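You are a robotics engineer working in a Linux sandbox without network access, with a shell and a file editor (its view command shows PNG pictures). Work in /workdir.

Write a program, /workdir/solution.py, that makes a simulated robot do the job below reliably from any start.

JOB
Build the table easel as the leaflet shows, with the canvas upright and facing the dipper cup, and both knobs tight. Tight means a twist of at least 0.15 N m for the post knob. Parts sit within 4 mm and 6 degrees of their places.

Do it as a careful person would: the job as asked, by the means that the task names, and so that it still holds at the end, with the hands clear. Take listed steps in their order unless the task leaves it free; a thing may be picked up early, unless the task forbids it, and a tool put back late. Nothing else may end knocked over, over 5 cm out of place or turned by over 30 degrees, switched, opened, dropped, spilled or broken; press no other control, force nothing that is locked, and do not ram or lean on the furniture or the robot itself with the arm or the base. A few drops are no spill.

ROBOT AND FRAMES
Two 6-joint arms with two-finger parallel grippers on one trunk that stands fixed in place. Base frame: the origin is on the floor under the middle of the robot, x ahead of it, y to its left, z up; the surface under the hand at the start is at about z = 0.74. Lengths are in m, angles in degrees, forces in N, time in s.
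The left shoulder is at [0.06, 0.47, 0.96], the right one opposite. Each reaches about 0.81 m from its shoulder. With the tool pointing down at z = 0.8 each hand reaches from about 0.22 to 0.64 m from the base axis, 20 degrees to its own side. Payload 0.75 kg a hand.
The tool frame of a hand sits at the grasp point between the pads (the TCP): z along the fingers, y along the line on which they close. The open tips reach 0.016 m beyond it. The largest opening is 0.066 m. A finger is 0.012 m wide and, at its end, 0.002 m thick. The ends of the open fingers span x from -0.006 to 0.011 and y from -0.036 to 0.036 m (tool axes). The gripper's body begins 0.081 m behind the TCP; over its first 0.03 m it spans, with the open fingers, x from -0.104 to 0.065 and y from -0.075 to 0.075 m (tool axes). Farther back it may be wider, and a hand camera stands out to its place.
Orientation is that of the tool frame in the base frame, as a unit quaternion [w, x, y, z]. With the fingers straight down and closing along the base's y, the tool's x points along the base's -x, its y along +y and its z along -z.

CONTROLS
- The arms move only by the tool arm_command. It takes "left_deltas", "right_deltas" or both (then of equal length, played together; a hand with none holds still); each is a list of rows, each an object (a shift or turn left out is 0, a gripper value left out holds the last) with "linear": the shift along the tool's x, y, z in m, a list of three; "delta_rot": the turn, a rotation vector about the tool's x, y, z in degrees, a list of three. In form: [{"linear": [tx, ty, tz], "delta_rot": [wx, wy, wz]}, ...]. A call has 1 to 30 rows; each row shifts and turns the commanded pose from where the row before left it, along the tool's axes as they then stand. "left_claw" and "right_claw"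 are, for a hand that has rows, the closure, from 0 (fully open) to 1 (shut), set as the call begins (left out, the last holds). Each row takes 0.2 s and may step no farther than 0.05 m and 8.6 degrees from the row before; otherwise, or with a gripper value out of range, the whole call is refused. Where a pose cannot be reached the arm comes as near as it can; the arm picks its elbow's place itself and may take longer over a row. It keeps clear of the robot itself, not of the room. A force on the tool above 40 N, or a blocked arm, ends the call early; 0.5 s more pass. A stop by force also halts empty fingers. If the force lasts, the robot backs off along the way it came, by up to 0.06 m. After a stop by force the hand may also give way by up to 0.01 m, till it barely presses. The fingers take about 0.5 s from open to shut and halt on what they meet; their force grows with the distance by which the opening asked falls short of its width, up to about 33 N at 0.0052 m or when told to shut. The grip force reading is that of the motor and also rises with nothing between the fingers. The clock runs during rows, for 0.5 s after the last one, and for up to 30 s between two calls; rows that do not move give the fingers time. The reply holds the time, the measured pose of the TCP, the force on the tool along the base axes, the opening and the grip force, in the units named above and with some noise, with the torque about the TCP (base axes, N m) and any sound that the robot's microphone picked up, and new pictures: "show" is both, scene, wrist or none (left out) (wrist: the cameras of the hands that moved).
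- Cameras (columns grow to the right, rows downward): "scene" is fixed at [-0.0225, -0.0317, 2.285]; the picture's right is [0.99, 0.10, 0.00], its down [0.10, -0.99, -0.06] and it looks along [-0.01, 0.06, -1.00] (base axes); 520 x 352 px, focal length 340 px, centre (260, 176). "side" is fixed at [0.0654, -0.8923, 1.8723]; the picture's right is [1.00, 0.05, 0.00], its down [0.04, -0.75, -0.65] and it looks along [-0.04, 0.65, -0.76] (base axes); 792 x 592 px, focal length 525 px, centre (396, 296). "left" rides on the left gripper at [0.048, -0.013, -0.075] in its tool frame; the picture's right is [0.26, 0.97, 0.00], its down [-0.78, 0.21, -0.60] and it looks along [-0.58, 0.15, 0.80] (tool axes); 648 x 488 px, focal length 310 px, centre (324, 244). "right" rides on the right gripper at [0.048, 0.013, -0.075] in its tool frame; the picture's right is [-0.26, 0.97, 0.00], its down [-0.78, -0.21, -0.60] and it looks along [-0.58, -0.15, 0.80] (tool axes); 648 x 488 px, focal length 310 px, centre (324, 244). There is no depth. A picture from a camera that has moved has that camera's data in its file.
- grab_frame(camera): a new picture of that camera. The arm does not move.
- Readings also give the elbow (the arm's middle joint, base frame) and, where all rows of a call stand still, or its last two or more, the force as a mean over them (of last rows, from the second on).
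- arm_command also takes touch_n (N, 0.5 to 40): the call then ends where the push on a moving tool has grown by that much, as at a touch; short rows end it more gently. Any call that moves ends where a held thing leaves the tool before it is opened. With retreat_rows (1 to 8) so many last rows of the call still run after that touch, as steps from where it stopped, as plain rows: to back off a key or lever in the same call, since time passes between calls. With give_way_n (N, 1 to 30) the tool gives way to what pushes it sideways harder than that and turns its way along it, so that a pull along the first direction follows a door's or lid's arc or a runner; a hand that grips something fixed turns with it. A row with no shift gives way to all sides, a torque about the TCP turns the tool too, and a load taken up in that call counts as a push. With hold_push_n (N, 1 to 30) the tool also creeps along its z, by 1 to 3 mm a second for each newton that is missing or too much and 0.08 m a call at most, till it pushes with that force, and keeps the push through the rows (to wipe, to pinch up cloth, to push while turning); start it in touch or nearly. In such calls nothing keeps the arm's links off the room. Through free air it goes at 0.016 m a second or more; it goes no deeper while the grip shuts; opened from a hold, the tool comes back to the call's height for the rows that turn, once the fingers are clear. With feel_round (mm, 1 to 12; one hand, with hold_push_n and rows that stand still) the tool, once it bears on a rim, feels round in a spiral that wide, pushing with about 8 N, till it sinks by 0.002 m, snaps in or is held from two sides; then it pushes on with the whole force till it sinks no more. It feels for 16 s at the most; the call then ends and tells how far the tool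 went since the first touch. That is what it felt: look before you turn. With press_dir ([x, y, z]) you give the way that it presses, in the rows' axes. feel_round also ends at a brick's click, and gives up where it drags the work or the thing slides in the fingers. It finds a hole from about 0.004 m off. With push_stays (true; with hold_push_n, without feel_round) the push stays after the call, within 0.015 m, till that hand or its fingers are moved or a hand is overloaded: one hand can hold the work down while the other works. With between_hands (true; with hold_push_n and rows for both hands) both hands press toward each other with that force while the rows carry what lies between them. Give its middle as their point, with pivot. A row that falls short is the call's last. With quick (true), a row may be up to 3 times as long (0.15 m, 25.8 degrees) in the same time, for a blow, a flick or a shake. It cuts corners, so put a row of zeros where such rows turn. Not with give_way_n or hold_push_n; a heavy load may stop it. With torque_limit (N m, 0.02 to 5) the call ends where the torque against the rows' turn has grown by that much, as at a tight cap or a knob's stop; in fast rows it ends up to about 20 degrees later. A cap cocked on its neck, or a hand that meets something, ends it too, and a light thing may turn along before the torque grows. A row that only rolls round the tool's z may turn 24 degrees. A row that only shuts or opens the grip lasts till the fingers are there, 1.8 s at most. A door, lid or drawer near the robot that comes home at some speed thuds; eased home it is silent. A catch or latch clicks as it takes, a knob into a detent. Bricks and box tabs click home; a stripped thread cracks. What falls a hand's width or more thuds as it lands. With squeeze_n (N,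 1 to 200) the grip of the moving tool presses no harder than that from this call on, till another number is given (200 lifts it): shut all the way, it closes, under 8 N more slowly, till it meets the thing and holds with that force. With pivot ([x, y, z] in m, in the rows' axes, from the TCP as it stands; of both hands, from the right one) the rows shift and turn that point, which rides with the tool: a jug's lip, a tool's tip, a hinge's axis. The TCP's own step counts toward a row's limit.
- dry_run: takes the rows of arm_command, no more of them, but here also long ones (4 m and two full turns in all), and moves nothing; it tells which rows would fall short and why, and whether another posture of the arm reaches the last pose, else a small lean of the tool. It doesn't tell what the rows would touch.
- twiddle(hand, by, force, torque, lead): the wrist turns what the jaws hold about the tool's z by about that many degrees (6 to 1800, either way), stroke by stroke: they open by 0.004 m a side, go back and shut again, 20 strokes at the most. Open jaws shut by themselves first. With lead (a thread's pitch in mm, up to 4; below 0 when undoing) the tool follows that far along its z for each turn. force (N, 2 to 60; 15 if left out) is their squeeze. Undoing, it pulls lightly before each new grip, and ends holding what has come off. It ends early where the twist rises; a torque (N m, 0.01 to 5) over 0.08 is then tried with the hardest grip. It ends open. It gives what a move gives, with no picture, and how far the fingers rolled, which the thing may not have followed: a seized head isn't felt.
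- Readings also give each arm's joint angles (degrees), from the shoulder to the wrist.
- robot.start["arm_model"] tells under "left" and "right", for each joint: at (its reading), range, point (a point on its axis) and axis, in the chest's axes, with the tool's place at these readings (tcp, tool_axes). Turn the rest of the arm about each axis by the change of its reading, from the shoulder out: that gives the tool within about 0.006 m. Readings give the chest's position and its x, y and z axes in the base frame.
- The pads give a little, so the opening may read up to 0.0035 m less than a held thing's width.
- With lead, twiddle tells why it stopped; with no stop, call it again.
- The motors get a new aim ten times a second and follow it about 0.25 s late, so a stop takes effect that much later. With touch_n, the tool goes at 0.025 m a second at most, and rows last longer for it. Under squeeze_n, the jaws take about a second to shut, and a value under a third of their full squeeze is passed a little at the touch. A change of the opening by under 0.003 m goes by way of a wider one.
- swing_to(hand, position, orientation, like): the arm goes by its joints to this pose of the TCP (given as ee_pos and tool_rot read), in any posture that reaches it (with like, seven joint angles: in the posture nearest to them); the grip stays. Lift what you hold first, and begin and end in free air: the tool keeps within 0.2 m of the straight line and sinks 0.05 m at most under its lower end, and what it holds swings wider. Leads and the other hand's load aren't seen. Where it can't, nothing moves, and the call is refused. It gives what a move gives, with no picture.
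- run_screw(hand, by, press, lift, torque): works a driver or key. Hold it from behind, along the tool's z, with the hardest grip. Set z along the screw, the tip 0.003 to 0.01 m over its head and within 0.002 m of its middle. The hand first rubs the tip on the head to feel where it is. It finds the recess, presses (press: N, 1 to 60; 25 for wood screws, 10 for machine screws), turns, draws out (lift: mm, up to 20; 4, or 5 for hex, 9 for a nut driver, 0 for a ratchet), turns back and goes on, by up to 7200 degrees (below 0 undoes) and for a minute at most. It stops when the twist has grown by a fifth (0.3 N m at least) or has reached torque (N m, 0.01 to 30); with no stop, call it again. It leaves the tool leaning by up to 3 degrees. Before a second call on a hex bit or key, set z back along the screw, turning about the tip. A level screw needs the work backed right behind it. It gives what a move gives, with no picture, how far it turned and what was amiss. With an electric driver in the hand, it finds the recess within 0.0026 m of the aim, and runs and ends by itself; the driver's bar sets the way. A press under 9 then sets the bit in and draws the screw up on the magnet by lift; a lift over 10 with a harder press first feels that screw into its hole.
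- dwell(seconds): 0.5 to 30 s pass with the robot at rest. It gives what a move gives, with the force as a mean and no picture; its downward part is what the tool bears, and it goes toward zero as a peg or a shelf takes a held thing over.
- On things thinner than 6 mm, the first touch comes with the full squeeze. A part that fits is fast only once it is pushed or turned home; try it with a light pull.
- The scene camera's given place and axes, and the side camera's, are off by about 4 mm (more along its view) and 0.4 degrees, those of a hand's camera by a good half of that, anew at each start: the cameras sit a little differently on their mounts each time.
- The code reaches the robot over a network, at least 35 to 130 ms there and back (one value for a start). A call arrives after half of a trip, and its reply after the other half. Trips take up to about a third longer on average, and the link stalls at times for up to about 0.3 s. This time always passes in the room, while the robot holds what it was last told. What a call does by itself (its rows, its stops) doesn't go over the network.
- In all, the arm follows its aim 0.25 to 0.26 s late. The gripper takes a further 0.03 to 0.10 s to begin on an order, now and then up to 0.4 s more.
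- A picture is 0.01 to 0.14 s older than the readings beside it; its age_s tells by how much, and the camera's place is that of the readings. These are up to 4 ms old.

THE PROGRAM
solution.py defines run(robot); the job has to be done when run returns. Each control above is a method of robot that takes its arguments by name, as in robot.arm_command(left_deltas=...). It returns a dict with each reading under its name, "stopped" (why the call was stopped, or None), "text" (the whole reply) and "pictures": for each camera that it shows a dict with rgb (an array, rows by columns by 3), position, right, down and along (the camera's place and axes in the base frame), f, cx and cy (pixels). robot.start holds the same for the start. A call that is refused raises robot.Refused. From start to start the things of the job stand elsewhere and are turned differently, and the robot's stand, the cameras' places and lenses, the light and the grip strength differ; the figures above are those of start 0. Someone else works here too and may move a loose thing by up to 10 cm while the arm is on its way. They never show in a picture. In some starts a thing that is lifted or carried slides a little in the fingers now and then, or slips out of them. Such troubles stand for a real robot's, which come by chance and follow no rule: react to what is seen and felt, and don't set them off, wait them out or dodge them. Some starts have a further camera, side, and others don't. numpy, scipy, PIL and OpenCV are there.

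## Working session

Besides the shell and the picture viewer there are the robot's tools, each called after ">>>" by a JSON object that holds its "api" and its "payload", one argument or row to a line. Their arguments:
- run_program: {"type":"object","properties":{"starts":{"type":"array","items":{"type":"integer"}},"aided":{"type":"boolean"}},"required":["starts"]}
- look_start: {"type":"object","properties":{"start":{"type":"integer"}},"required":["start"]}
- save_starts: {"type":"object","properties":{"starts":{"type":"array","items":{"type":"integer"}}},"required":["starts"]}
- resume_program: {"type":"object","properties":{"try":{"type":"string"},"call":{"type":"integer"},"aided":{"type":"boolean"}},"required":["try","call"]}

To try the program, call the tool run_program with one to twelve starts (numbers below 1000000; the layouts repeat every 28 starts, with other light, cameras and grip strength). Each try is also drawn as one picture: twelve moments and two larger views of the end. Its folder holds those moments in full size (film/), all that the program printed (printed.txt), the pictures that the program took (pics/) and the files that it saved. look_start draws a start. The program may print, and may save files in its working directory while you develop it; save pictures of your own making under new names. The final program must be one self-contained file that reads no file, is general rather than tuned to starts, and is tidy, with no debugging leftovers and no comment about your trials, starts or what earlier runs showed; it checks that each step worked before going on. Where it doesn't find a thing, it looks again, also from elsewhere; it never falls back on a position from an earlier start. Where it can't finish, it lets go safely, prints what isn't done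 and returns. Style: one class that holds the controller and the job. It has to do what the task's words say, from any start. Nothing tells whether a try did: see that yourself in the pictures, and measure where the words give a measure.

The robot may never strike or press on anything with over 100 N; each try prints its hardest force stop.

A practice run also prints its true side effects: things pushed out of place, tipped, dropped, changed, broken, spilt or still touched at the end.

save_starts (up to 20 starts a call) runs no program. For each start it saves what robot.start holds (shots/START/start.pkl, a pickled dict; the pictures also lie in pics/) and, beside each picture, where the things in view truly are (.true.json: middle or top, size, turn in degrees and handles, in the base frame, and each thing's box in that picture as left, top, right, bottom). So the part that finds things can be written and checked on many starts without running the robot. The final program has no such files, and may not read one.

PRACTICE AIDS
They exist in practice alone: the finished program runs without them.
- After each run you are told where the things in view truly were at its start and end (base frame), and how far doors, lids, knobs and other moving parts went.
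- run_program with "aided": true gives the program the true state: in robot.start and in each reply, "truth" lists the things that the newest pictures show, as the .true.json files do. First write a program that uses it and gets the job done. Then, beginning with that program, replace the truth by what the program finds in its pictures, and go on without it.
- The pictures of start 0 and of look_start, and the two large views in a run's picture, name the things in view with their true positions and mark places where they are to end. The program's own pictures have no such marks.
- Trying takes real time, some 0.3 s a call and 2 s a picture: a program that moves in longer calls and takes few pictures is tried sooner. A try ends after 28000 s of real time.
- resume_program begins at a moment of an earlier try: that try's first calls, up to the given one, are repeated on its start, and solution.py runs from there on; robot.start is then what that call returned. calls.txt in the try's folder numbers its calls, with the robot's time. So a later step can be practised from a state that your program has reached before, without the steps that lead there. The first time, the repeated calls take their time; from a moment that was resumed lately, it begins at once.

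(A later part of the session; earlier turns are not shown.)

```bash
cd /workdir && cat lg && ./lg 037 28 | tail -60
```

```text
#!/bin/bash
# lg RUN START [from-call] [to-call]
awk -v a=${3:-0} -v b=${4:-99999} '{ if (match($0,/^\[[0-9]+ [0-9]+s\]/)) {n=substr($1,2)+0; ok=1} else ok=($0 ~ /STOPPED|Looking|Stopped|Not done|built|truth |Error|Refused|^real/) ; if (ok && n>=a && n<=b) print substr($0,1,200)}' runs/$1_start$2/printed.txt
[351 630s] calib 25 med 1.4 max 2.5 [2.2 2.5]
[351 630s] CK step collar rss 270 cpu 66
[351 630s] take collar left cost 48 tilt 54 [521. 167. 740.] final
[357 640s]   locate collar [ 0.2 -0.6 -0.3 -0.1] sup 0.88/68 err 9/0
[361 649s]   settled in 2 [-0.8  0.3 -0.2]
[362 651s]   grip 25.2 30.8 [-0.3  0.9 -0.5  0.1  0.1 -0.3]
[372 665s]   foot 1.1 1.3 -0.1 0.0 0.1 -0.1 | foot 0.77/88 post 0.57/105 post 0.40/50 collar 0.90/36 collar 0.79/92 
[372 665s]   hold [ 0.2 -0.1 -1.3 -3.  -0.   0.4] 2
[375 669s]   foot -0.3 -0.5 -0.3 -0.1 -0.0 0.3 | foot 0.80/81 post 0.78/46 post 0.59/48 collar 0.92/24 collar 0.84/96 
[375 669s]   hold [ 0.1 -0.5 -0.1 -0.4  0.1 -0. ] 2
[379 680s]   settled in 4 [-0.2  0.4 -4.4 -0.2  0.4 -4.4 -0.2  0.4 -4.4 -0.2  0.4 -4.4]
[380 682s]   h 153.4 [ 0.4 -0.2  0.1] [0.7, -2.2, 1.3]
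[381 683s]   foot -0.3 -0.0 -0.1 0.0 -0.0 -0.0 | foot 0.81/80 post 0.66/21 post 0.62/50 collar 0.93/28 collar 0.81/96 
[381 683s]   hold [-0.   0.   0.   0.   0.  -0.1] 2
[381 683s]   h 153.1 [ 0.4 -0.3  0. ] [0.6, -1.0, 0.4]
[382 686s]   h 125.4 [ 0.6 -0.8 -0. ] [0.6, -1.0, 1.5]
[383 688s]   h 93.1 [0.4 0.9 0. ] [0.9, -1.1, 1.1]
[384 690s]   h 63.6 [ 0.7  0.9 -0. ] [-0.2, 0.6, 1.6]
[385 692s]   h 31.4 [-0.1  1.7  0. ] [-2.7, 5.9, 1.8]
[386 694s]   h 4.7 [ 0.8 -0.4 -0. ] [-3.1, 8.2, 3.1]
[386 694s]   LOWER collar True
[389 699s]   foot -0.6 -1.3 0.4 0.2 0.4 0.0 | foot 0.78/141 post 0.59/99 post 0.59/54 collar 0.81/97 SEAT 0.5 -0.3 0.3 0.0 -0.0 0.9
[389 699s] calib 27 med 1.5 max 2.5 [1.6 1.7]
[389 699s] CK step ledge rss 270 cpu 69
[389 699s] take ledge left cost 26 tilt 16 [424. 328. 740.] final
[399 713s]   locate ledge [ 2.3  0.7  0.3 -0.2] sup 0.91/120 err 8/0
[404 725s]   settled in 3 [0.2 1.  0.2]
[405 727s]   grip 47.5 30.7 [ 0.9  1.4 -0.5  0.2  0.2  0.2]
[414 742s]   foot -0.5 0.7 -0.0 -0.0 0.0 0.3 | foot 0.68/67 post 0.85/49 post 0.69/60 collar 0.79/8 ledge 0.82/148 
[414 742s]   hold [-2.7 -0.  -1.3 -0.6  0.3  0.1] 2
[417 746s]   foot 0.4 -0.5 -0.3 0.1 -0.1 -0.0 | foot 0.76/71 post 0.85/22 post 0.62/20 collar 0.78/8 ledge 0.82/228 
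[417 746s]   hold [-0.  -0.   0.1 -0.   0.  -0. ] 2
[421 758s]   settled in 4 [ 0.   0.8 -0.3  0.   0.8 -0.3 -0.7  0.8  0.3 -0.7  0.8  0.3]
[422 759s]   h 125.5 [-0.1  0.8 -0.7  0.7  0.8  0. ] [0.7, -1.2, 0.6]
[423 760s]   foot -0.1 0.1 -0.2 -0.1 0.0 0.0 | foot 0.78/73 post 0.81/31 post 0.62/27 collar 0.76/8 ledge 0.82/236 
[423 760s]   hold [-0.1  0.  -0.1  0.1  0.5 -0. ] 2
[423 760s]   h 125.1 [-0.1  0.6  0.   0.2  0.6 -0.8] [-0.4, 0.3, 1.0]
[424 763s]   h 94.4 [-0.7 -0.5 -0.3  0.6 -0.4  0. ] [-0.6, -1.4, 0.3]
[425 765s]   h 63.7 [-0.9 -1.  -0.7 -0.9 -0.9  0. ] [1.7, -0.5, 0.1]
[426 767s]   h 31.4 [-0.1  0.6 -1.   0.6  0.6 -0. ] [0.2, -0.6, 0.5]
[427 769s]   h 1.8 [-0.  -0.2 -0.8  0.9 -0.2 -0. ] [0.1, 1.9, 8.5]
[427 769s]   LOWER ledge True
[430 776s]   foot -0.1 0.2 1.6 -0.0 0.2 -0.2 | foot 0.71/77 post 0.53/105 post 0.53/59 ledge 0.84/172 SEAT 0.2 0.2 -0.1 0.0 -0.2 0.4
[430 776s] calib 28 med 1.5 max 2.4 [1.5 1.1]
[430 776s] CK step canvas rss 270 cpu 75
[430 776s] take canvas right cost 17 tilt -20 [ 577. -230.  745.] final
[440 791s]   locate canvas [ 0.  0.  0. -0.] sup 0.31/17 err 5/0
Looking again: the canvas is not where it was.
[440 791s] CK seek canvas cpu 76
[440 791s]   at [ 577. -230.  745.]
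[453 805s] find canvas [ 600. -223.  746.] -82 m 0.09 s 0.39 err 21/0
[476 836s] find canvas [ 201. -292.  746.] -90 m 0.13 s 0.50 err 372/8
    truth landscape canvas [0.579, -0.225, 0.791] -82.0 17 [0.746, 0.836] 
    raise LookupError(f"the {thing.kind} is not where it was", thing)
LookupError: ('the canvas is not where it was', namespace(kind='canvas', shape=namespace(points=array([[-60.  ,   5.33,   0.  ],
Stopped: the canvas was not found again.
[476 836s] CK withdraw cpu 84
Not done: canvas, clamp, rail, knob, knob, cup.
[476 836s] CK end cpu 84
real 1181 s cpu 84
```

```bash
cd /workdir && cat src/a_geometry.py src/b_arm.py src/c_models.py
```

```text
"""Builds the table easel with two arms, guided by the two hand cameras.

Lengths are in millimetres and angles in degrees; a pose is a 4 x 4 matrix.
"""
import contextlib
import functools
import itertools
import operator
from types import SimpleNamespace as Record

import cv2
import numpy as np
from scipy.linalg import block_diag
from scipy.optimize import least_squares
from scipy.spatial.distance import cdist
from scipy.spatial.transform import Rotation

TABLE = 740.0
X, Y, Z = 0, 1, 2
first, second = operator.itemgetter(0), operator.itemgetter(1)


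# ---------------------------------------------------------------- poses

def turn(axis, degrees):
    """Rotations about a coordinate axis, one for each angle given."""
    angle = np.radians(np.asarray(degrees, float))
    i, j = (axis + 1) % 3, (axis + 2) % 3
    pose = np.zeros(angle.shape + (4, 4))
    pose[..., axis, axis] = pose[..., 3, 3] = 1
    pose[..., i, i] = pose[..., j, j] = np.cos(angle)
    pose[..., j, i] = np.sin(angle)
    pose[..., i, j] = -np.sin(angle)
    return pose


def shift(x, y, z):
    offset = np.stack(np.broadcast_arrays(x, y, z), -1)
    pose = np.tile(np.eye(4), offset.shape[:-1] + (1, 1))
    pose[..., :3, 3] = offset
    return pose


def twist(motion):
    """The pose for a shift followed by a rotation vector."""
    motion = np.array(motion, float)
    pose = shift(motion[..., 0], motion[..., 1], motion[..., 2])
    rotations = Rotation.from_rotvec(motion[..., 3:].reshape(-1, 3), degrees=True)
    pose[..., :3, :3] = rotations.as_matrix().reshape(pose.shape[:-2] + (3, 3))
    return pose


def untwist(pose):
    rotations = Rotation.from_matrix(pose[..., :3, :3].reshape(-1, 3, 3))
    vectors = rotations.as_rotvec(degrees=True).reshape(pose.shape[:-2] + (3,))
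    return np.concatenate([pose[..., :3, 3], vectors], -1)


def inv(pose):
    return np.linalg.inv(pose)


def apply(pose, points):
    return points @ np.swapaxes(pose[..., :3, :3], -1, -2) + pose[..., None, :3, 3]


def norm(vectors):
    return np.sqrt(np.einsum("...i,...i", vectors, vectors))


def unit(vectors):
    return vectors / (norm(vectors)[..., None] + 1e-9)


def wrap(degrees):
    return (degrees + 180) % 360 - 180


def heading(pose):
    return np.degrees(np.arctan2(pose[..., 1, 0], pose[..., 0, 0]))


def on_table(x, y, yaw):
    return shift(x, y, TABLE) @ turn(Z, yaw)


def grid(*axes):
    """All combinations of the given values, one in each row."""
    return np.array(list(itertools.product(*map(np.atleast_1d, axes))), float)


def span(limit, step):
    return np.arange(-(limit // step), limit // step + 1) * step


def batches(count, size):
    return [slice(i, i + size) for i in range(0, count, size)]


def beyond_boxes(columns, boxes):
    """By axis, box and point: how far points, given as columns, lie outside the boxes."""
    low, high = boxes.T[0::2, :, None], boxes.T[1::2, :, None]
    return np.maximum(low - columns[:, None], columns[:, None] - high)


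# ---------------------------------------------------------------- the arms

HANDS = ("left", "right")
SIDE = {"left": -1, "right": 1}
SHOULDER = {"left": (60, 470, 960), "right": (60, -470, 960)}
CAMERA = {"left": twist([47.6, -12.6, -74.8, -31.16, -23.97, 72.48]),
          "right": twist([47.6, 12.6, -74.8, -25.67, -33.37, 100.87])}
LOWEST = np.array([-60, -95, 24, -168, -100, -168])
HIGHEST = np.array([150, 69, 160, 168, 121, 168])
PARKED = np.array([10.0, -30, 95, 0, 100, 0])
FULL_OPENING = 66.0
PAD = (3.0, 0.0, 6.0)
STAND_ZONES = np.array([(-400, 180, -800, 800, 0, 845), (-400, 185, 350, 590, 0, 865),
                        (-400, 185, -590, -350, 0, 865), (-400, 145, 385, 555, 0, 1010),
                        (-400, 145, -555, -385, 0, 1010), (-400, 20, -80, 80, 0, 2000)])

# One finger, y counted outward from its pad: two convex pieces as its camera sees it.
FINGER_OUTLINE = (
    np.array([(-2, 0, 16), (8, 0, 16), (8, 2, 16), (-14, 2, -60), (18, 24, -32), (-10, 60, -60)]),
    np.array([(4, 2, -30), (24, 27, -40), (28, 26, -49), (0, 3, -60), (0, 60, -60)]))
# Balls (x, y, z, radius) that fill a finger, and the rest of the right hand.
FINGER_BALLS = np.array([
    (0, 2, 14, 2), (6, 2, 14, 2), (0, 3, 7, 4), (7, 3, 7, 4), (-1, 5, -3, 6), (8, 5, -3, 6),
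    (-1, 8, -15, 8), (10, 8, -15, 8), (-2, 13, -30, 12), (14, 13, -30, 12),
    (-8, 16, -48, 15), (17, 16, -44, 15)], float)
HAND_BALLS = np.vstack([
    grid((-8, 8), span(60, 15), -81, 17),
    grid((50, 60), 13, (-77, -88), 9), [(32, 13, -85, 7)],
    [(x, y, z, 11) for x, z in ((-99, -113), (-103, -120), (-85, -120), (-74, -129), (-55, -126))
     for y in (-11, 0, 11)],
    [(-14, 0, -112, 30), (-5, 0, -145, 32), (0, 0, -175, 36), (0, 0, -205, 42)]])


def links(hand, joints):
    """Poses of the upper arm, the forearm and the tool."""
    side, q = SIDE[hand], np.moveaxis(np.asarray(joints, float), -1, 0)
    upper = shift(*SHOULDER[hand]) @ turn(Z, side * q[0]) @ turn(Y, q[1])
    fore = upper @ shift(60, 0, 300) @ turn(Y, q[2] - 90)
    wrist = fore @ shift(300, 0, 0) @ turn(X, side * q[3]) @ turn(Y, q[4]) @ turn(X, side * q[5])
    return upper, fore, wrist @ shift(200, 0, 0) @ turn(Y, 90)


def tool_pose(hand, joints):
    return links(hand, joints)[2]


def joint_angles(hand, tool, bend):
    """Joints for tool poses, with the wrist bent up (-1) or down (+1); NaN out of reach."""
    side, upper, fore = SIDE[hand], np.hypot(60, 300), 300.0
    wrist = tool[..., :3, 3] - 200 * tool[..., :3, 2] - SHOULDER[hand]
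    cosine = (norm(wrist) ** 2 - upper ** 2 - fore ** 2) / (2 * upper * fore)
    elbow = np.arccos(np.where(abs(cosine) <= 1, cosine, np.nan))
    crank = np.arctan2(60, 300)
    swivel = np.degrees(np.arctan2(wrist[..., 1], wrist[..., 0]))
    q2 = np.degrees(np.arctan2(norm(wrist[..., :2]), wrist[..., 2]) - crank
                    - np.arctan2(fore * np.sin(elbow), upper + fore * np.cos(elbow)))
    q3 = np.degrees(elbow + crank)
    m = turn(Y, 90 - q2 - q3) @ turn(Z, -swivel) @ tool @ turn(Y, -90)
    q4 = np.degrees(np.arctan2(bend * m[..., 1, 0], -bend * m[..., 2, 0]))
    q5 = np.degrees(np.arccos(np.clip(m[..., 0, 0], -1, 1))) * bend
    q6 = np.degrees(np.arctan2(bend * m[..., 0, 1], bend * m[..., 0, 2]))
    return np.stack([side * swivel, q2, q3, side * q4, q5, side * q6], -1)


def slack(joints):
    """Degrees left to the nearest joint limit or to a straight wrist; below 0 if unusable."""
    room = np.minimum(joints - LOWEST, HIGHEST - joints).min(-1)
    return np.nan_to_num(np.minimum(room, abs(joints[..., 4]) - 14), nan=-1.0)


def lag(hand, joints, way):
    """How far the soft joints come to rest from their aim after turning the given way."""
    upper, fore, tool = links(hand, joints)
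    shoulder, elbow, wrist = upper[:3, 3], fore[:3, 3], tool[:3, 3] - 200 * tool[:3, 2]
    roll = SIDE[hand] * np.array([fore[:3, 0], tool[:3, 2]])
    pitch = (fore @ turn(X, SIDE[hand] * joints[3]))[:3, 1]
    axes = np.array([(0, 0, 1), upper[:3, 1], upper[:3, 1], roll[0], pitch, roll[1]])
    pivots = np.array([shoulder, shoulder, elbow, wrist, wrist, wrist])
    weights = ((2, 7.8, 0.3 * shoulder + 0.7 * elbow), (3, 7.4, 0.45 * elbow + 0.55 * wrist),
               (6, 6.4, wrist + tool[:3, :3] @ (-12, 0, 75)))
    load = np.zeros(6)
    for bearers, newtons, centre in weights:
        load[:bearers] += (np.cross(centre - pivots, (0, 0, -newtons / 1000)) * axes).sum(1)[:bearers]
    sag = (0, .15, .15, 0, -.1, 0) + load * (0, .148, .087, 1.1, .9, 2)
    friction = (.14, .2, .05, .24, .24, .2) + abs(load) * (0, .094, .148, .2, 0, 0)
    return sag - way * friction


def hand_balls(hand, opening):
    finger = FINGER_BALLS + (0, opening / 2, 0, 0)
    return np.vstack([finger, finger * (1, -1, 1, 1), HAND_BALLS * (1, SIDE[hand], 1, 1)])


def moved_balls(pose, balls):
    centres = apply(pose, balls[:, :3])
    return np.concatenate([centres, np.broadcast_to(balls[:, 3:], centres.shape[:-1] + (1,))], -1)


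def stand_gap(hand, joints, opening):
    """How far the hand stays out of the zones that the robot keeps clear round its own stand."""
    side = opening / 2
    corners = np.vstack([
        grid((-6, 11), (-side - 3, side + 3), 16, 0), grid((-20, 26), (-side - 25, side + 25), -45, 0),
        grid((-20, 20), span(75, 75), -81, 0), hand_balls(hand, opening)[-21:]])
    points = apply(tool_pose(hand, joints), corners[:, :3])
    beyond = beyond_boxes(points.reshape(-1, 3).T, STAND_ZONES).max(0).min(0)
    return (beyond.reshape(points.shape[:-1]) - corners[:, 3]).min(-1)


# ---------------------------------------------------------------- shapes of the things
# A box is (x0, x1, y0, y1, z0, z1). An edge is (start, end, facing, bulge): it shows only from the
# side that it faces, and with a bulge it is the outline of a cylinder round the line given.

def edge(start, end, facing=(0, 0, 0), bulge=0):
    return [(start, end, facing, bulge)]


def rim(box, z):
    corners = [(box[0], box[2], z), (box[1], box[2], z), (box[1], box[3], z), (box[0], box[3], z)]
    return sum((edge(corners[i - 1], corners[i]) for i in range(4)), [])


def uprights(box):
    return sum((edge((x, y, box[4]), (x, y, box[5])) for x in box[:2] for y in box[2:4]), [])


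def wireframe(box):
    return rim(box, box[4]) + rim(box, box[5]) + uprights(box)


def ring(x, y, z, radius, facing=0):
    """A level circle; facing 1 or -1 keeps only its near or its far half."""
    angles = np.linspace(0, 2 * np.pi, 21)
    rays = np.c_[np.cos(angles), np.sin(angles), 0 * angles]
    points = (x, y, z) + radius * 1.004 * rays
    return sum((edge(points[i], points[i + 1], facing * (rays[i] + rays[i + 1]))
                for i in range(20)), [])


def flanks(radius, z0, z1):
    return sum((edge((0, 0, z0), (0, 0, z1), bulge=side * radius) for side in (-1, 1)), [])


def block(half_x, half_y, z0, z1, x=0, y=0):
    return (x - half_x, x + half_x, y - half_y, y + half_y, z0, z1)


def carve(box, pockets):
    """The boxes that are left of a box with the pockets cut out."""
    pieces = [list(box)]
    for pocket in pockets:
        rest = []
        for piece in pieces:
            if any(pocket[i] >= piece[i + 1] or pocket[i + 1] <= piece[i] for i in (0, 2, 4)):
                rest.append(piece)
                continue
            for i in range(6):
                if (pocket[i] - piece[i]) * (-1) ** i > 0:
                    rest.append(piece[:i ^ 1] + [pocket[i]] + piece[(i ^ 1) + 1:])
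                    piece[i] = pocket[i]
        pieces = rest
    return pieces


def shape(edges, bounds, solids=None, spacing=3.0, rounding=0.0, **traits):
    """A model: points along its edges with the outer faces that they lie on, boxes that bound it
    and boxes that block the view."""
    rows = []
    for start, end, facing, bulge in edges:
        line = np.subtract(end, start)
        count = max(1, int(norm(line) / spacing))
        weight = min(1.0, (6 / count) ** 0.8)
        rows += [[*(start + line * (i + 1) / (count + 1)), *unit(line), *facing, bulge, weight]
                 for i in range(count)]
    rows, bounds = np.array(rows), np.array(bounds, float)
    balls = []
    for low, high in zip(bounds[:, 0::2], bounds[:, 1::2]):
        radius = min(high - low) / 2
        cells = [np.linspace(a + radius, b - radius, int(np.ceil((b - a) / radius / 1.6 - 0.3)))
                 for a, b in zip(low, high)]
        balls.append(grid(*cells, radius))
    low, high = bounds[:, 0::2].min(0), bounds[:, 1::2].max(0)
    faces = 1.0 * np.isclose(rows[:, :3], high) - np.isclose(rows[:, :3], low)
    return Record(points=rows[:, :3], along=rows[:, 3:6], facing=rows[:, 6:9], bulge=rows[:, 9],
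                  faces=faces, rounding=rounding * (norm(faces) > 1.1),
                  weight=rows[:, 10], bounds=bounds, balls=np.vstack(balls),
                  solids=bounds if solids is None else np.array(solids, float),
                  middle=(low + high) / 2, size=high - low, **traits)


def carved(body, pockets, **traits):
    edges = wireframe(body)
    for pocket in pockets:
        edges += wireframe(pocket)
    open_ended = [pocket[:4] + (pocket[4] or -1, pocket[5] + 1) for pocket in pockets]
    return shape(edges, [body], carve(body, open_ended), **traits)


POSTS_AT = (-80, 80)
POST_LINE = 22.0
PLATE, BLOCK_TOP = 20.3, 37.7
WOOD_LENGTH, POST_LENGTH = 186.0, 210.0
RECESS_AT = -44.0


def foot_shape():
    boxes = [block(109.9, 74.9, 5, PLATE)]
    boxes += [block(17.7, 29.6, PLATE, BLOCK_TOP, x, POST_LINE) for x in POSTS_AT]
    edges = sum(map(wireframe, boxes), []) + ring(0, RECESS_AT, PLATE, 20.3)
    for x in POSTS_AT:
        edges += rim(block(7.3, 7.3, 0, 0, x, POST_LINE), BLOCK_TOP)
    return shape(edges, boxes, spacing=4.0, period=360)


def post_shape():
    wood, stud = block(7, 7, 0, WOOD_LENGTH), block(3, 3, WOOD_LENGTH, POST_LENGTH)
    shaft, ends = block(7, 7, 2, WOOD_LENGTH - 3.3), block(5.6, 5.6, 0, WOOD_LENGTH)
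    edges = wireframe(shaft) + rim(ends, 0) + rim(ends, WOOD_LENGTH)
    return shape(edges + flanks(2.85, WOOD_LENGTH, POST_LENGTH - 3), [wood, stud], [shaft, ends],
                 spacing=2.0, period=90)


def rail_shape():
    body = block(100, 12, 0, 12)
    return shape(wireframe(body) + ring(-80, 0, 12, 3.6) + ring(80, 0, 12, 3.6), [body], period=180)


def round_shape(bore, *drums):
    """Cylinders (radius, z0, z1), the widest first and with a bore in its top."""
    radius, _, height = drums[0]
    edges = ring(0, 0, height, radius) + ring(0, 0, height, bore)
    cores = []
    for r, z0, z1 in drums:
        edges += ring(0, 0, z0, r, 1) + flanks(r, z0, z1)
        cores += [block(r * a, r * b, z0, z1) for a, b in ((.95, .26), (.7, .7), (.26, .95))]
    bounds = [block(radius * a, radius * b, 0, height) for a, b in ((1, .4), (.75, .75), (.4, 1))]
    return shape(edges, bounds, cores, period=15)


def leaflet_shape():
    """A sheet that leans back on its stand, filled out with steps."""
    corners = [(-210, -96, 1), (210, -96, 1), (210, 57, 265), (-210, 57, 265)]
    edges = sum((edge(corners[i - 1], corners[i]) for i in range(4)), [])
    steps = np.array([(-210, 210, -97 + 19 * i, 97, 0, 33.3 * (i + 1)) for i in range(8)])
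    return shape(edges, steps, steps + (2, -2, 22, -36, 0, -2), spacing=8.0, period=360)


def holes(y, height):
    return [block(7.5, 7.5, 0, height, x, y) for x in POSTS_AT]


SHAPES = {
    "foot": foot_shape(),
    "post": post_shape(),
    "collar": carved(block(13, 13, 0, 26), [block(7.7, 7.7, 0, 26)], spacing=2.0, rounding=1.0,
                     period=90),
    "ledge": carved(block(100, 24, 0, 16), holes(10, 16) + [
        block(61, 9, 11.5, 16, y=10), block(90, 6, 12, 16, y=-12)], period=360),
    "canvas": carved(block(60, 8, 0, 90), [], period=360),
    "clamp": carved(block(100, 14, 0, 16), holes(0, 16), period=180),
    "rail": rail_shape(),
    "knob": round_shape(3.45, (12.75, 4.7, 16), (8, 0, 4.7)),
    "cup": round_shape(18.2, (19, 0, 28)),
    "leaflet": leaflet_shape(),
    "holder": carved(block(60, 40, 0, 26), [block(8, 8, 6, 26, x) for x in (-35, 35)], period=180),
    "rest": carved(block(50, 30, 0, 16), [], period=180),
}


def obstacle(*boxes):
    boxes = np.array(boxes, float)
    low, high = boxes[:, 0::2].min(0), boxes[:, 1::2].max(0)
    model = Record(bounds=boxes, solids=boxes[:0], middle=(low + high) / 2, size=high - low)
    return Record(kind="obstacle", shape=model, pose=np.eye(4), seat=None)


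TABLE_TOP = obstacle((-400, 1500, -1500, 1500, 0, TABLE))
PLATFORM = obstacle((-400, 168, -800, 800, 0, 830))
UNSEEN = obstacle((170, 1000, -900, 900, 0, 960), (570, 1000, -900, 900, 0, 1010))


def gaps(balls, things):
    """For each set of balls, the least distance to the things, up to 40."""
    columns = np.ascontiguousarray(balls.reshape(-1, 4).T)
    centres, radii = columns[:3], columns[3]
    least = np.full(len(radii), 40.0)
    for thing in things:
        axes, model = thing.pose[:3, :3], thing.shape
        middle, reach = axes @ model.middle + thing.pose[:3, 3], abs(axes) @ model.size / 2 + 40
        near = np.arange(len(radii))
        for axis in (Z, Y, X):
            near = near[abs(centres[axis, near] - middle[axis]) - radii[near] < reach[axis]]
        if len(near):
            local = axes.T @ (centres[:, near] - thing.pose[:3, 3:])
            squares = (np.maximum(beyond_boxes(local, model.bounds), 0) ** 2).sum(0).min(0)
            least[near] = np.minimum(least[near], np.sqrt(squares) - radii[near])
    return least.reshape(balls.shape[:-1]).min(-1)


def gaps_between(balls, others):
    """For each set of balls, the least distance to the other balls."""
    apart = (cdist(others[:, :3], balls[..., :3].reshape(-1, 3)) - others[:, 3:]).min(0)
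    return (apart.reshape(balls.shape[:-1]) - balls[..., 3]).min(-1)


def gap_to(thing, others, poses=None):
    """The least distance from a thing, at its own pose or at each of these, to the others."""
    return gaps(moved_balls(thing.pose if poses is None else poses, thing.shape.balls), others)
```

```bash
cd /workdir && cat src/d_vision.py src/d_xsearch.py
```

```text
# ---------------------------------------------------------------- seeing

# How firmly a camera or a thing is held: the inverse of its play along and about its own axes.
STEADY, ADRIFT, UNKNOWN, ON_TABLE, ON_SITE, MOUNTED, BETWEEN_PADS = (
    np.diag(1 / np.array(play)) for play in (
        (.25, .25, .25, .07, .07, .07), (2, 2, 2, .4, .4, .4), (30, 30, 30, 8, 8, 8),
        (8, 8, .7, .2, .2, 8), (3, 3, 1.5, .4, .4, 1.5), (.4, .4, .5, .4, .4, 1.5),
        (2, .7, 2, .6, 2, .6)))
GRAZING = 0.12


def project(view, points):
    """Pixels of points given in the camera's frame."""
    return points[..., :2] / np.maximum(points[..., 2:], 5) * view.focal + view.centre


def finger_free(view, mount, opening):
    """The pixels that the hand's own fingers leave free."""
    covered = np.zeros(view.image.shape[:2], np.uint8)
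    for piece, side in itertools.product(FINGER_OUTLINE, (-1, 1)):
        pixels = project(view, apply(inv(mount), (piece + (0, opening / 2, 0)) * (1, side, 1)))
        cv2.fillConvexPoly(covered, cv2.convexHull(pixels.round().astype(np.int32)), 1)
    return cv2.dilate(covered, np.ones((13, 13), np.uint8)) == 0


def blocked(points, eye, things, balls):
    """Which points are hidden from the eye by the things or by the balls."""
    rays = points - eye

    def meeting(centres, radii):
        ahead = (centres - eye) @ unit(rays).T
        depth = np.clip(ahead, 0, norm(rays))
        return (norm(centres - eye) ** 2 - radii ** 2)[:, None] < depth * (2 * ahead - depth)

    hidden = meeting(balls[:, :3], balls[:, 3] + 2).any(0) if len(balls) else np.zeros(len(rays), bool)
    middles = np.array([thing.pose[:3] @ (*thing.shape.middle, 1) for thing in things])
    reaches = norm(np.array([thing.shape.size for thing in things])) / 2
    for thing, near in zip(things, meeting(middles, reaches)):
        if near.any():
            axes, boxes = thing.pose[:3, :3].T, thing.shape.solids
            start, way = axes @ (eye - thing.pose[:3, 3]), (axes @ rays[near].T)[:, None] + 1e-9
            a, b = ((corner - start).T[..., None] / way
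                    for corner in (boxes[:, 0::2] + 0.03, boxes[:, 1::2] - 0.03))
            enter, leave = np.minimum(a, b).max(0), np.maximum(a, b).min(0)
            hidden[near] |= ((leave > np.maximum(enter, 0)) & (enter < 1)).any(0)
    return hidden


def outline(view, thing, scene):
    """The thing's edge points that the view should show, with their pixels and normals there.
    Of a face that is seen at a grazing angle, only the silhouette counts."""
    model, relative = thing.shape, inv(view.pose) @ thing.pose
    sight = unit(inv(relative)[:3, 3] - model.points)
    aside, aspect = unit(np.cross(model.along, sight)), model.faces * sight
    silhouette = (aspect < 0).any(1)
    sharp = model.points + model.bulge[:, None] * aside
    outward = np.where(silhouette[:, None], aside * (aside * model.faces).sum(1)[:, None], model.faces)
    points = sharp + model.rounding[:, None] * (unit(outward) - model.faces)
    seen = apply(relative, points)
    pixels = project(view, seen)
    height, width = view.free.shape
    shown = ((seen[:, 2] > 20) & (pixels > 4).all(1) & (pixels < (width - 5, height - 5)).all(1)
             & ((model.facing * sight).sum(1) >= 0)
             & (silhouette | ~((aspect > 0) & (aspect < GRAZING)).any(1)))
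    shown[shown] = view.free[tuple(pixels[shown].round().astype(int).T[::-1])]
    screens = [thing] + [other for other in scene if other is not thing]
    shown[shown] = ~blocked(apply(thing.pose, sharp[shown]), view.pose[:3, 3], screens, view.balls)
    ahead = project(view, apply(relative, points + model.along)) - pixels
    shown &= norm(ahead) > 0.1
    return Record(points=points[shown], along=model.along[shown], pixels=pixels[shown],
                  weight=(model.weight * np.minimum(norm(ahead), 1))[shown],
                  normals=unit(ahead[shown, ::-1] * (-1, 1)))


def seek_edges(view, pixels, normals, reach):
    """Offsets along the normals to the best edge within reach, and the edges' contrast."""
    steps = np.arange(-reach - 1, reach + 1.01, 0.5)
    colours = 0
    for aside in (-1.5, 0, 1.5):
        spots = (pixels + aside * normals[:, ::-1] * (1, -1))[:, None]
        spots = (spots + steps[:, None] * normals[:, None]).astype(np.float32)
        colours = colours + 1.0 * cv2.remap(view.image, spots, None, cv2.INTER_LINEAR,
                                            borderMode=cv2.BORDER_REPLICATE)
    slope = norm(colours[:, 2:] - colours[:, :-2]) / 1.73 / (colours.mean((1, 2))[:, None] + 75)
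    before, here, after, steps = slope[:, :-2], slope[:, 1:-1], slope[:, 2:], steps[2:-2]
    merit = ((here >= before) & (here > after)) * np.minimum(here, 0.15 + 0.1 * here)
    best = np.arange(len(pixels)), (merit * np.exp(-0.8 * (steps / reach) ** 2)).argmax(1)
    curve = np.minimum(before[best] - 2 * here[best] + after[best], -1e-6)
    return steps[best[1]] + 0.25 * np.clip((before[best] - after[best]) / curve, -1, 1), merit[best]


def edge_maps(image, free, spread):
    """Edge strength in per cent, for each of twelve directions of the edge's normal."""
    light = np.log(image.astype(np.float32) + 25)
    gx, gy = (cv2.Sobel(light, cv2.CV_32F, *order) / 8 for order in ((1, 0), (0, 1)))
    xx, xy, yy = (np.einsum("ijk,ijk->ij", a, b) for a, b in ((gx, gx), (gx, gy), (gy, gy)))
    strength = np.minimum(1000 * np.sqrt(xx + yy), 100) * free
    direction, brush = np.arctan2(2 * xy, xx - yy), np.ones((spread, spread), np.uint8)
    maps = (strength * np.clip(4 * np.cos(direction - k * np.pi / 6) - 2.6, 0, 1) for k in range(12))
    return np.array([cv2.GaussianBlur(cv2.dilate(m.astype(np.uint8), brush), (0, 0), 1) for m in maps])


def direction_bin(along):
    return np.round(np.arctan2(along[..., 0], -along[..., 1]) * 12 / np.pi).astype(int) % 12


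def hunt(views, things, frame, motions, scene):
    """Of these small motions in the given frame, the one that lays the things best on the
    pictures' edges."""
    moves = frame @ twist(motions) @ inv(frame)
    merit = -0.05 * norm(motions)
    for view, thing in itertools.product(views, things):
        seen = outline(view, thing, scene)
        if view.maps is None:
            view.maps = edge_maps(view.image, view.free, 3)
        stride = len(seen.points) // 150 + 1
        points, along, weight = seen.points[::stride], seen.along[::stride], seen.weight[::stride]
        for some in batches(len(moves), 500):
            relative = inv(view.pose) @ moves[some] @ thing.pose
            pixels = project(view, apply(relative, points))
            ways = direction_bin(project(view, apply(relative, points + along)) - pixels)
            at = np.clip(pixels.round().astype(int), 0, np.array(view.free.shape[::-1]) - 1)
            merit[some] += view.maps[ways, at[..., 1], at[..., 0]] @ weight * stride / 100
    return moves[merit.argmax()]


def carried_over(pose):
    """The matrix that turns a small motion of a frame into that of another frame at this pose."""
    back = pose[:3, :3].T
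    lever = np.radians(back @ np.cross(pose[:3, 3], np.eye(3)))
    return np.block([[back, lever], [0 * back, back]])


def fit(views, loose, scene, reaches=(5, 4, 3, 2, 2), view_holds=None):
    """Lays the things' edges on the pictures. `loose` pairs each thing with how firmly it is held:
    to its seat if the foot comes first, else to its present pose.
    Sets each thing's `support`, the share of its edges that were found, and
    `doubt`, the covariance of its pose."""
    items = [thing for thing, _ in loose] + list(views)
    firm = block_diag(*(hold for _, hold in loose), *(view_holds or [STEADY] * len(views)))
    seated = [i for i, (thing, _) in enumerate(loose)
              if thing.seat is not None and items[0].kind == "foot"]
    expected = np.array([item.pose for item in items])
    for reach in reaches:
        marks = []
        for i, j in itertools.product(range(len(loose)), range(len(loose), len(items))):
            seen = outline(items[j], items[i], scene)
            if len(seen.points):
                offsets, contrast = seek_edges(items[j], seen.pixels, seen.normals, reach)
                seen.pixels += offsets[:, None] * seen.normals
                seen.clear = np.clip(contrast / 0.07, 0, 1) ** 2
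                marks.append((i, j, seen))
        for _ in range(3):
            ties = np.eye(len(firm))
            for i in seated:
                expected[i] = items[0].pose @ items[i].seat
                ties[6 * i:6 * i + 6, :6] = -carried_over(items[i].seat)
            strain = untwist(inv(expected) @ np.array([item.pose for item in items])).ravel()
            ties = firm @ ties
            normal, pull = ties.T @ ties, -ties.T @ firm @ strain
            for i, j, seen in marks:
                view, relative = items[j], inv(items[j].pose) @ items[i].pose
                points = apply(relative, seen.points)
                seen.error = ((seen.pixels - project(view, points)) * seen.normals).sum(1)
                slant = (seen.normals * points[:, :2]).sum(1) / points[:, 2]
                push = np.c_[seen.normals, -slant] * view.focal / points[:, 2:]
                local = push @ relative[:3, :3]
                rates = np.c_[local, np.radians(np.cross(seen.points, local)),
                              -push, -np.radians(np.cross(points, push))]
                weight = seen.weight * seen.clear / (1 + (seen.error / (0.3 * reach)) ** 2)
                at = np.r_[6 * i:6 * i + 6, 6 * j:6 * j + 6]
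                normal[np.ix_(at, at)] += rates.T @ (rates * weight[:, None])
                pull[at] += rates.T @ (weight * seen.error)
            for item, step in zip(items, np.linalg.solve(normal, pull).reshape(-1, 6)):
                item.pose = item.pose @ twist(step)
    doubt = inv(normal)
    for i, (thing, _) in enumerate(loose):
        own = [seen for k, _, seen in marks if k == i]
        thing.shown = sum(seen.weight.sum() for seen in own)
        found = sum(seen.weight @ (seen.clear * (abs(seen.error) < 1.2)) for seen in own)
        thing.support = found / (thing.shown + 2)
        thing.doubt = doubt[6 * i:6 * i + 6, 6 * i:6 * i + 6]


# ---------------------------------------------------------------- searching the table

CELL = 2.0
CELLS = np.dstack(np.meshgrid(np.arange(150, 830, CELL), span(700, CELL), indexing="ij"))
UPRIGHT = 12


def edge_mosaic(views, level):
    """How well the views agree on an edge at each cell of a level plane: a map for each of twelve
    level directions and one for upright edges."""
    spots = np.dstack([CELLS, np.full(CELLS.shape[:2], TABLE + level)]).astype(np.float32)
    total = np.zeros((13,) + spots.shape[:2], np.float32)
    count = np.full(spots.shape[:2], 0.15, np.float32)
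    for view in views:
        pixels = project(view, apply(inv(view.pose).astype(np.float32), spots)).astype(np.float32)
        free = cv2.erode(cv2.remap(view.free.astype(np.uint8), pixels, None, cv2.INTER_NEAREST),
                         np.ones((3, 3), np.uint8))
        rays = spots - view.pose[:3, 3].astype(np.float32)
        weight = free * np.clip((650 - norm(rays)) / 250, 0, 1)
        x, y, width, height = cv2.boundingRect((weight > 0).astype(np.uint8))
        if width and height:
            part = np.s_[..., y:y + height, x:x + width]
            rays = rays[part[1:]]
            plan = cv2.remap(view.image, pixels[part[1:]], None, cv2.INTER_LINEAR)
            maps = edge_maps(plan, 1, 2).astype(np.int8)
            maps -= np.roll(maps, 6, axis=0) // 2
            radial = np.take_along_axis(maps, direction_bin(rays[None, ..., 1::-1]), 0)
            for layer, added in zip(total[part], [*maps, *radial]):
                layer += added * weight[part]
            count[part] += weight[part]
    return np.array([np.round(layer / count).astype(np.int8) for layer in total])


def mosaics(views):
    return functools.cache(functools.partial(edge_mosaic, views))


def table_front(mosaic):
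    """Where the table begins: at the last of the edges that run right across before the robot."""
    across = np.median(mosaic(0)[6, :80, 150:-150], axis=1)
    return CELLS[np.flatnonzero(across > 45).max(initial=0), 0, X]


def template(model, lying):
    """Points of a model that show from above when it lies this way, with directions and weights."""
    thing = Record(shape=model, pose=lying)
    points, along = apply(lying, model.points), model.along @ lying[:3, :3].T
    shown = np.mean([~blocked(points, np.array([x, y, 900]), [thing], [])
                     for x, y in grid((-250, 250), (-250, 250))], axis=0)
    level = (abs(along[:, 2]) < 0.1) & (shown > 0.6) & ~model.facing.any(1) & (model.bulge == 0)
    upright = (abs(along[:, 2]) > 0.99) & (points[:, 2] > 40) & (model.bulge == 0)
    weight = np.sqrt(model.weight) * (level + 0.5 * upright)
    picks = np.searchsorted(np.cumsum(weight), np.linspace(0, weight.sum(), 82)[1:-1])
    return points[picks], along[picks]


def likely_poses(mosaic, model, lying, count):
    """The poses at which a model that lies this way fits the table's edge mosaics best."""
    points, along = template(model, lying)
    reach = norm(points[:, :2]).max()
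    period = model.period if lying[2, 2] > 0.9 else 360
    yaws = np.arange(0, period, min(15, np.degrees(4 / reach)))
    border = int(reach / CELL) + 1
    rows, columns = CELLS.shape[:2]
    levels = [6 * round(z / 6) if z < 40 else 24 * round(z / 24) for z in points[:, 2]]
    best, best_yaw = np.zeros((2, rows, columns), np.float32)
    for yaw in yaws:
        offsets = border - np.round(apply(turn(Z, yaw), points) / CELL).astype(int)
        ways = direction_bin(apply(turn(Z, yaw), along)[:, 1::-1])
        ways[abs(along[:, 2]) > 0.9] = UPRIGHT
        merit = np.zeros((rows + 2 * border, columns + 2 * border), np.int16)
        for z, way, (i, j, _) in zip(levels, ways, offsets):
            merit[i:i + rows, j:j + columns] += mosaic(z)[way]
        merit = merit[border:-border, border:-border] / np.float32(100 * len(points))
        best_yaw[merit > best] = yaw
        best = np.maximum(best, merit)
    apart = 9 + 2 * int(reach / 25)
    peaks = np.argwhere((best == cv2.dilate(best, np.ones((apart, apart), np.uint8))) & (best > 0))
    peaks = peaks[np.argsort(-best[tuple(peaks.T)])[:count]]
    return [(best[i, j], on_table(*CELLS[i, j], best_yaw[i, j]) @ lying) for i, j in peaks]


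def resting(pose):
    """How firmly the table holds a thing at this pose."""
    return ON_TABLE @ block_diag(pose[:3, :3], pose[:3, :3])


def best_views(views, thing, scene, count=6):
    return sorted(views, key=lambda view: -outline(view, thing, scene).weight.sum())[:count]


def colour_of(views, thing, points, scene):
    """The colour at these points of a thing, in proportion to the middling colour of each picture."""
    points, colours = apply(thing.pose, points), []
    for view in views:
        pixels = project(view, apply(inv(view.pose), points)).round().astype(int)
        shown = ((pixels >= 0) & (pixels < view.free.shape[::-1])).all(1)
        shown &= ~blocked(points, view.pose[:3, 3], scene + [thing], view.balls)
        at = tuple(pixels[shown].T[::-1])
        colours.append(view.image[at][view.free[at]] / np.median(view.image[view.free][::17], axis=0))
    return np.vstack(colours)
```

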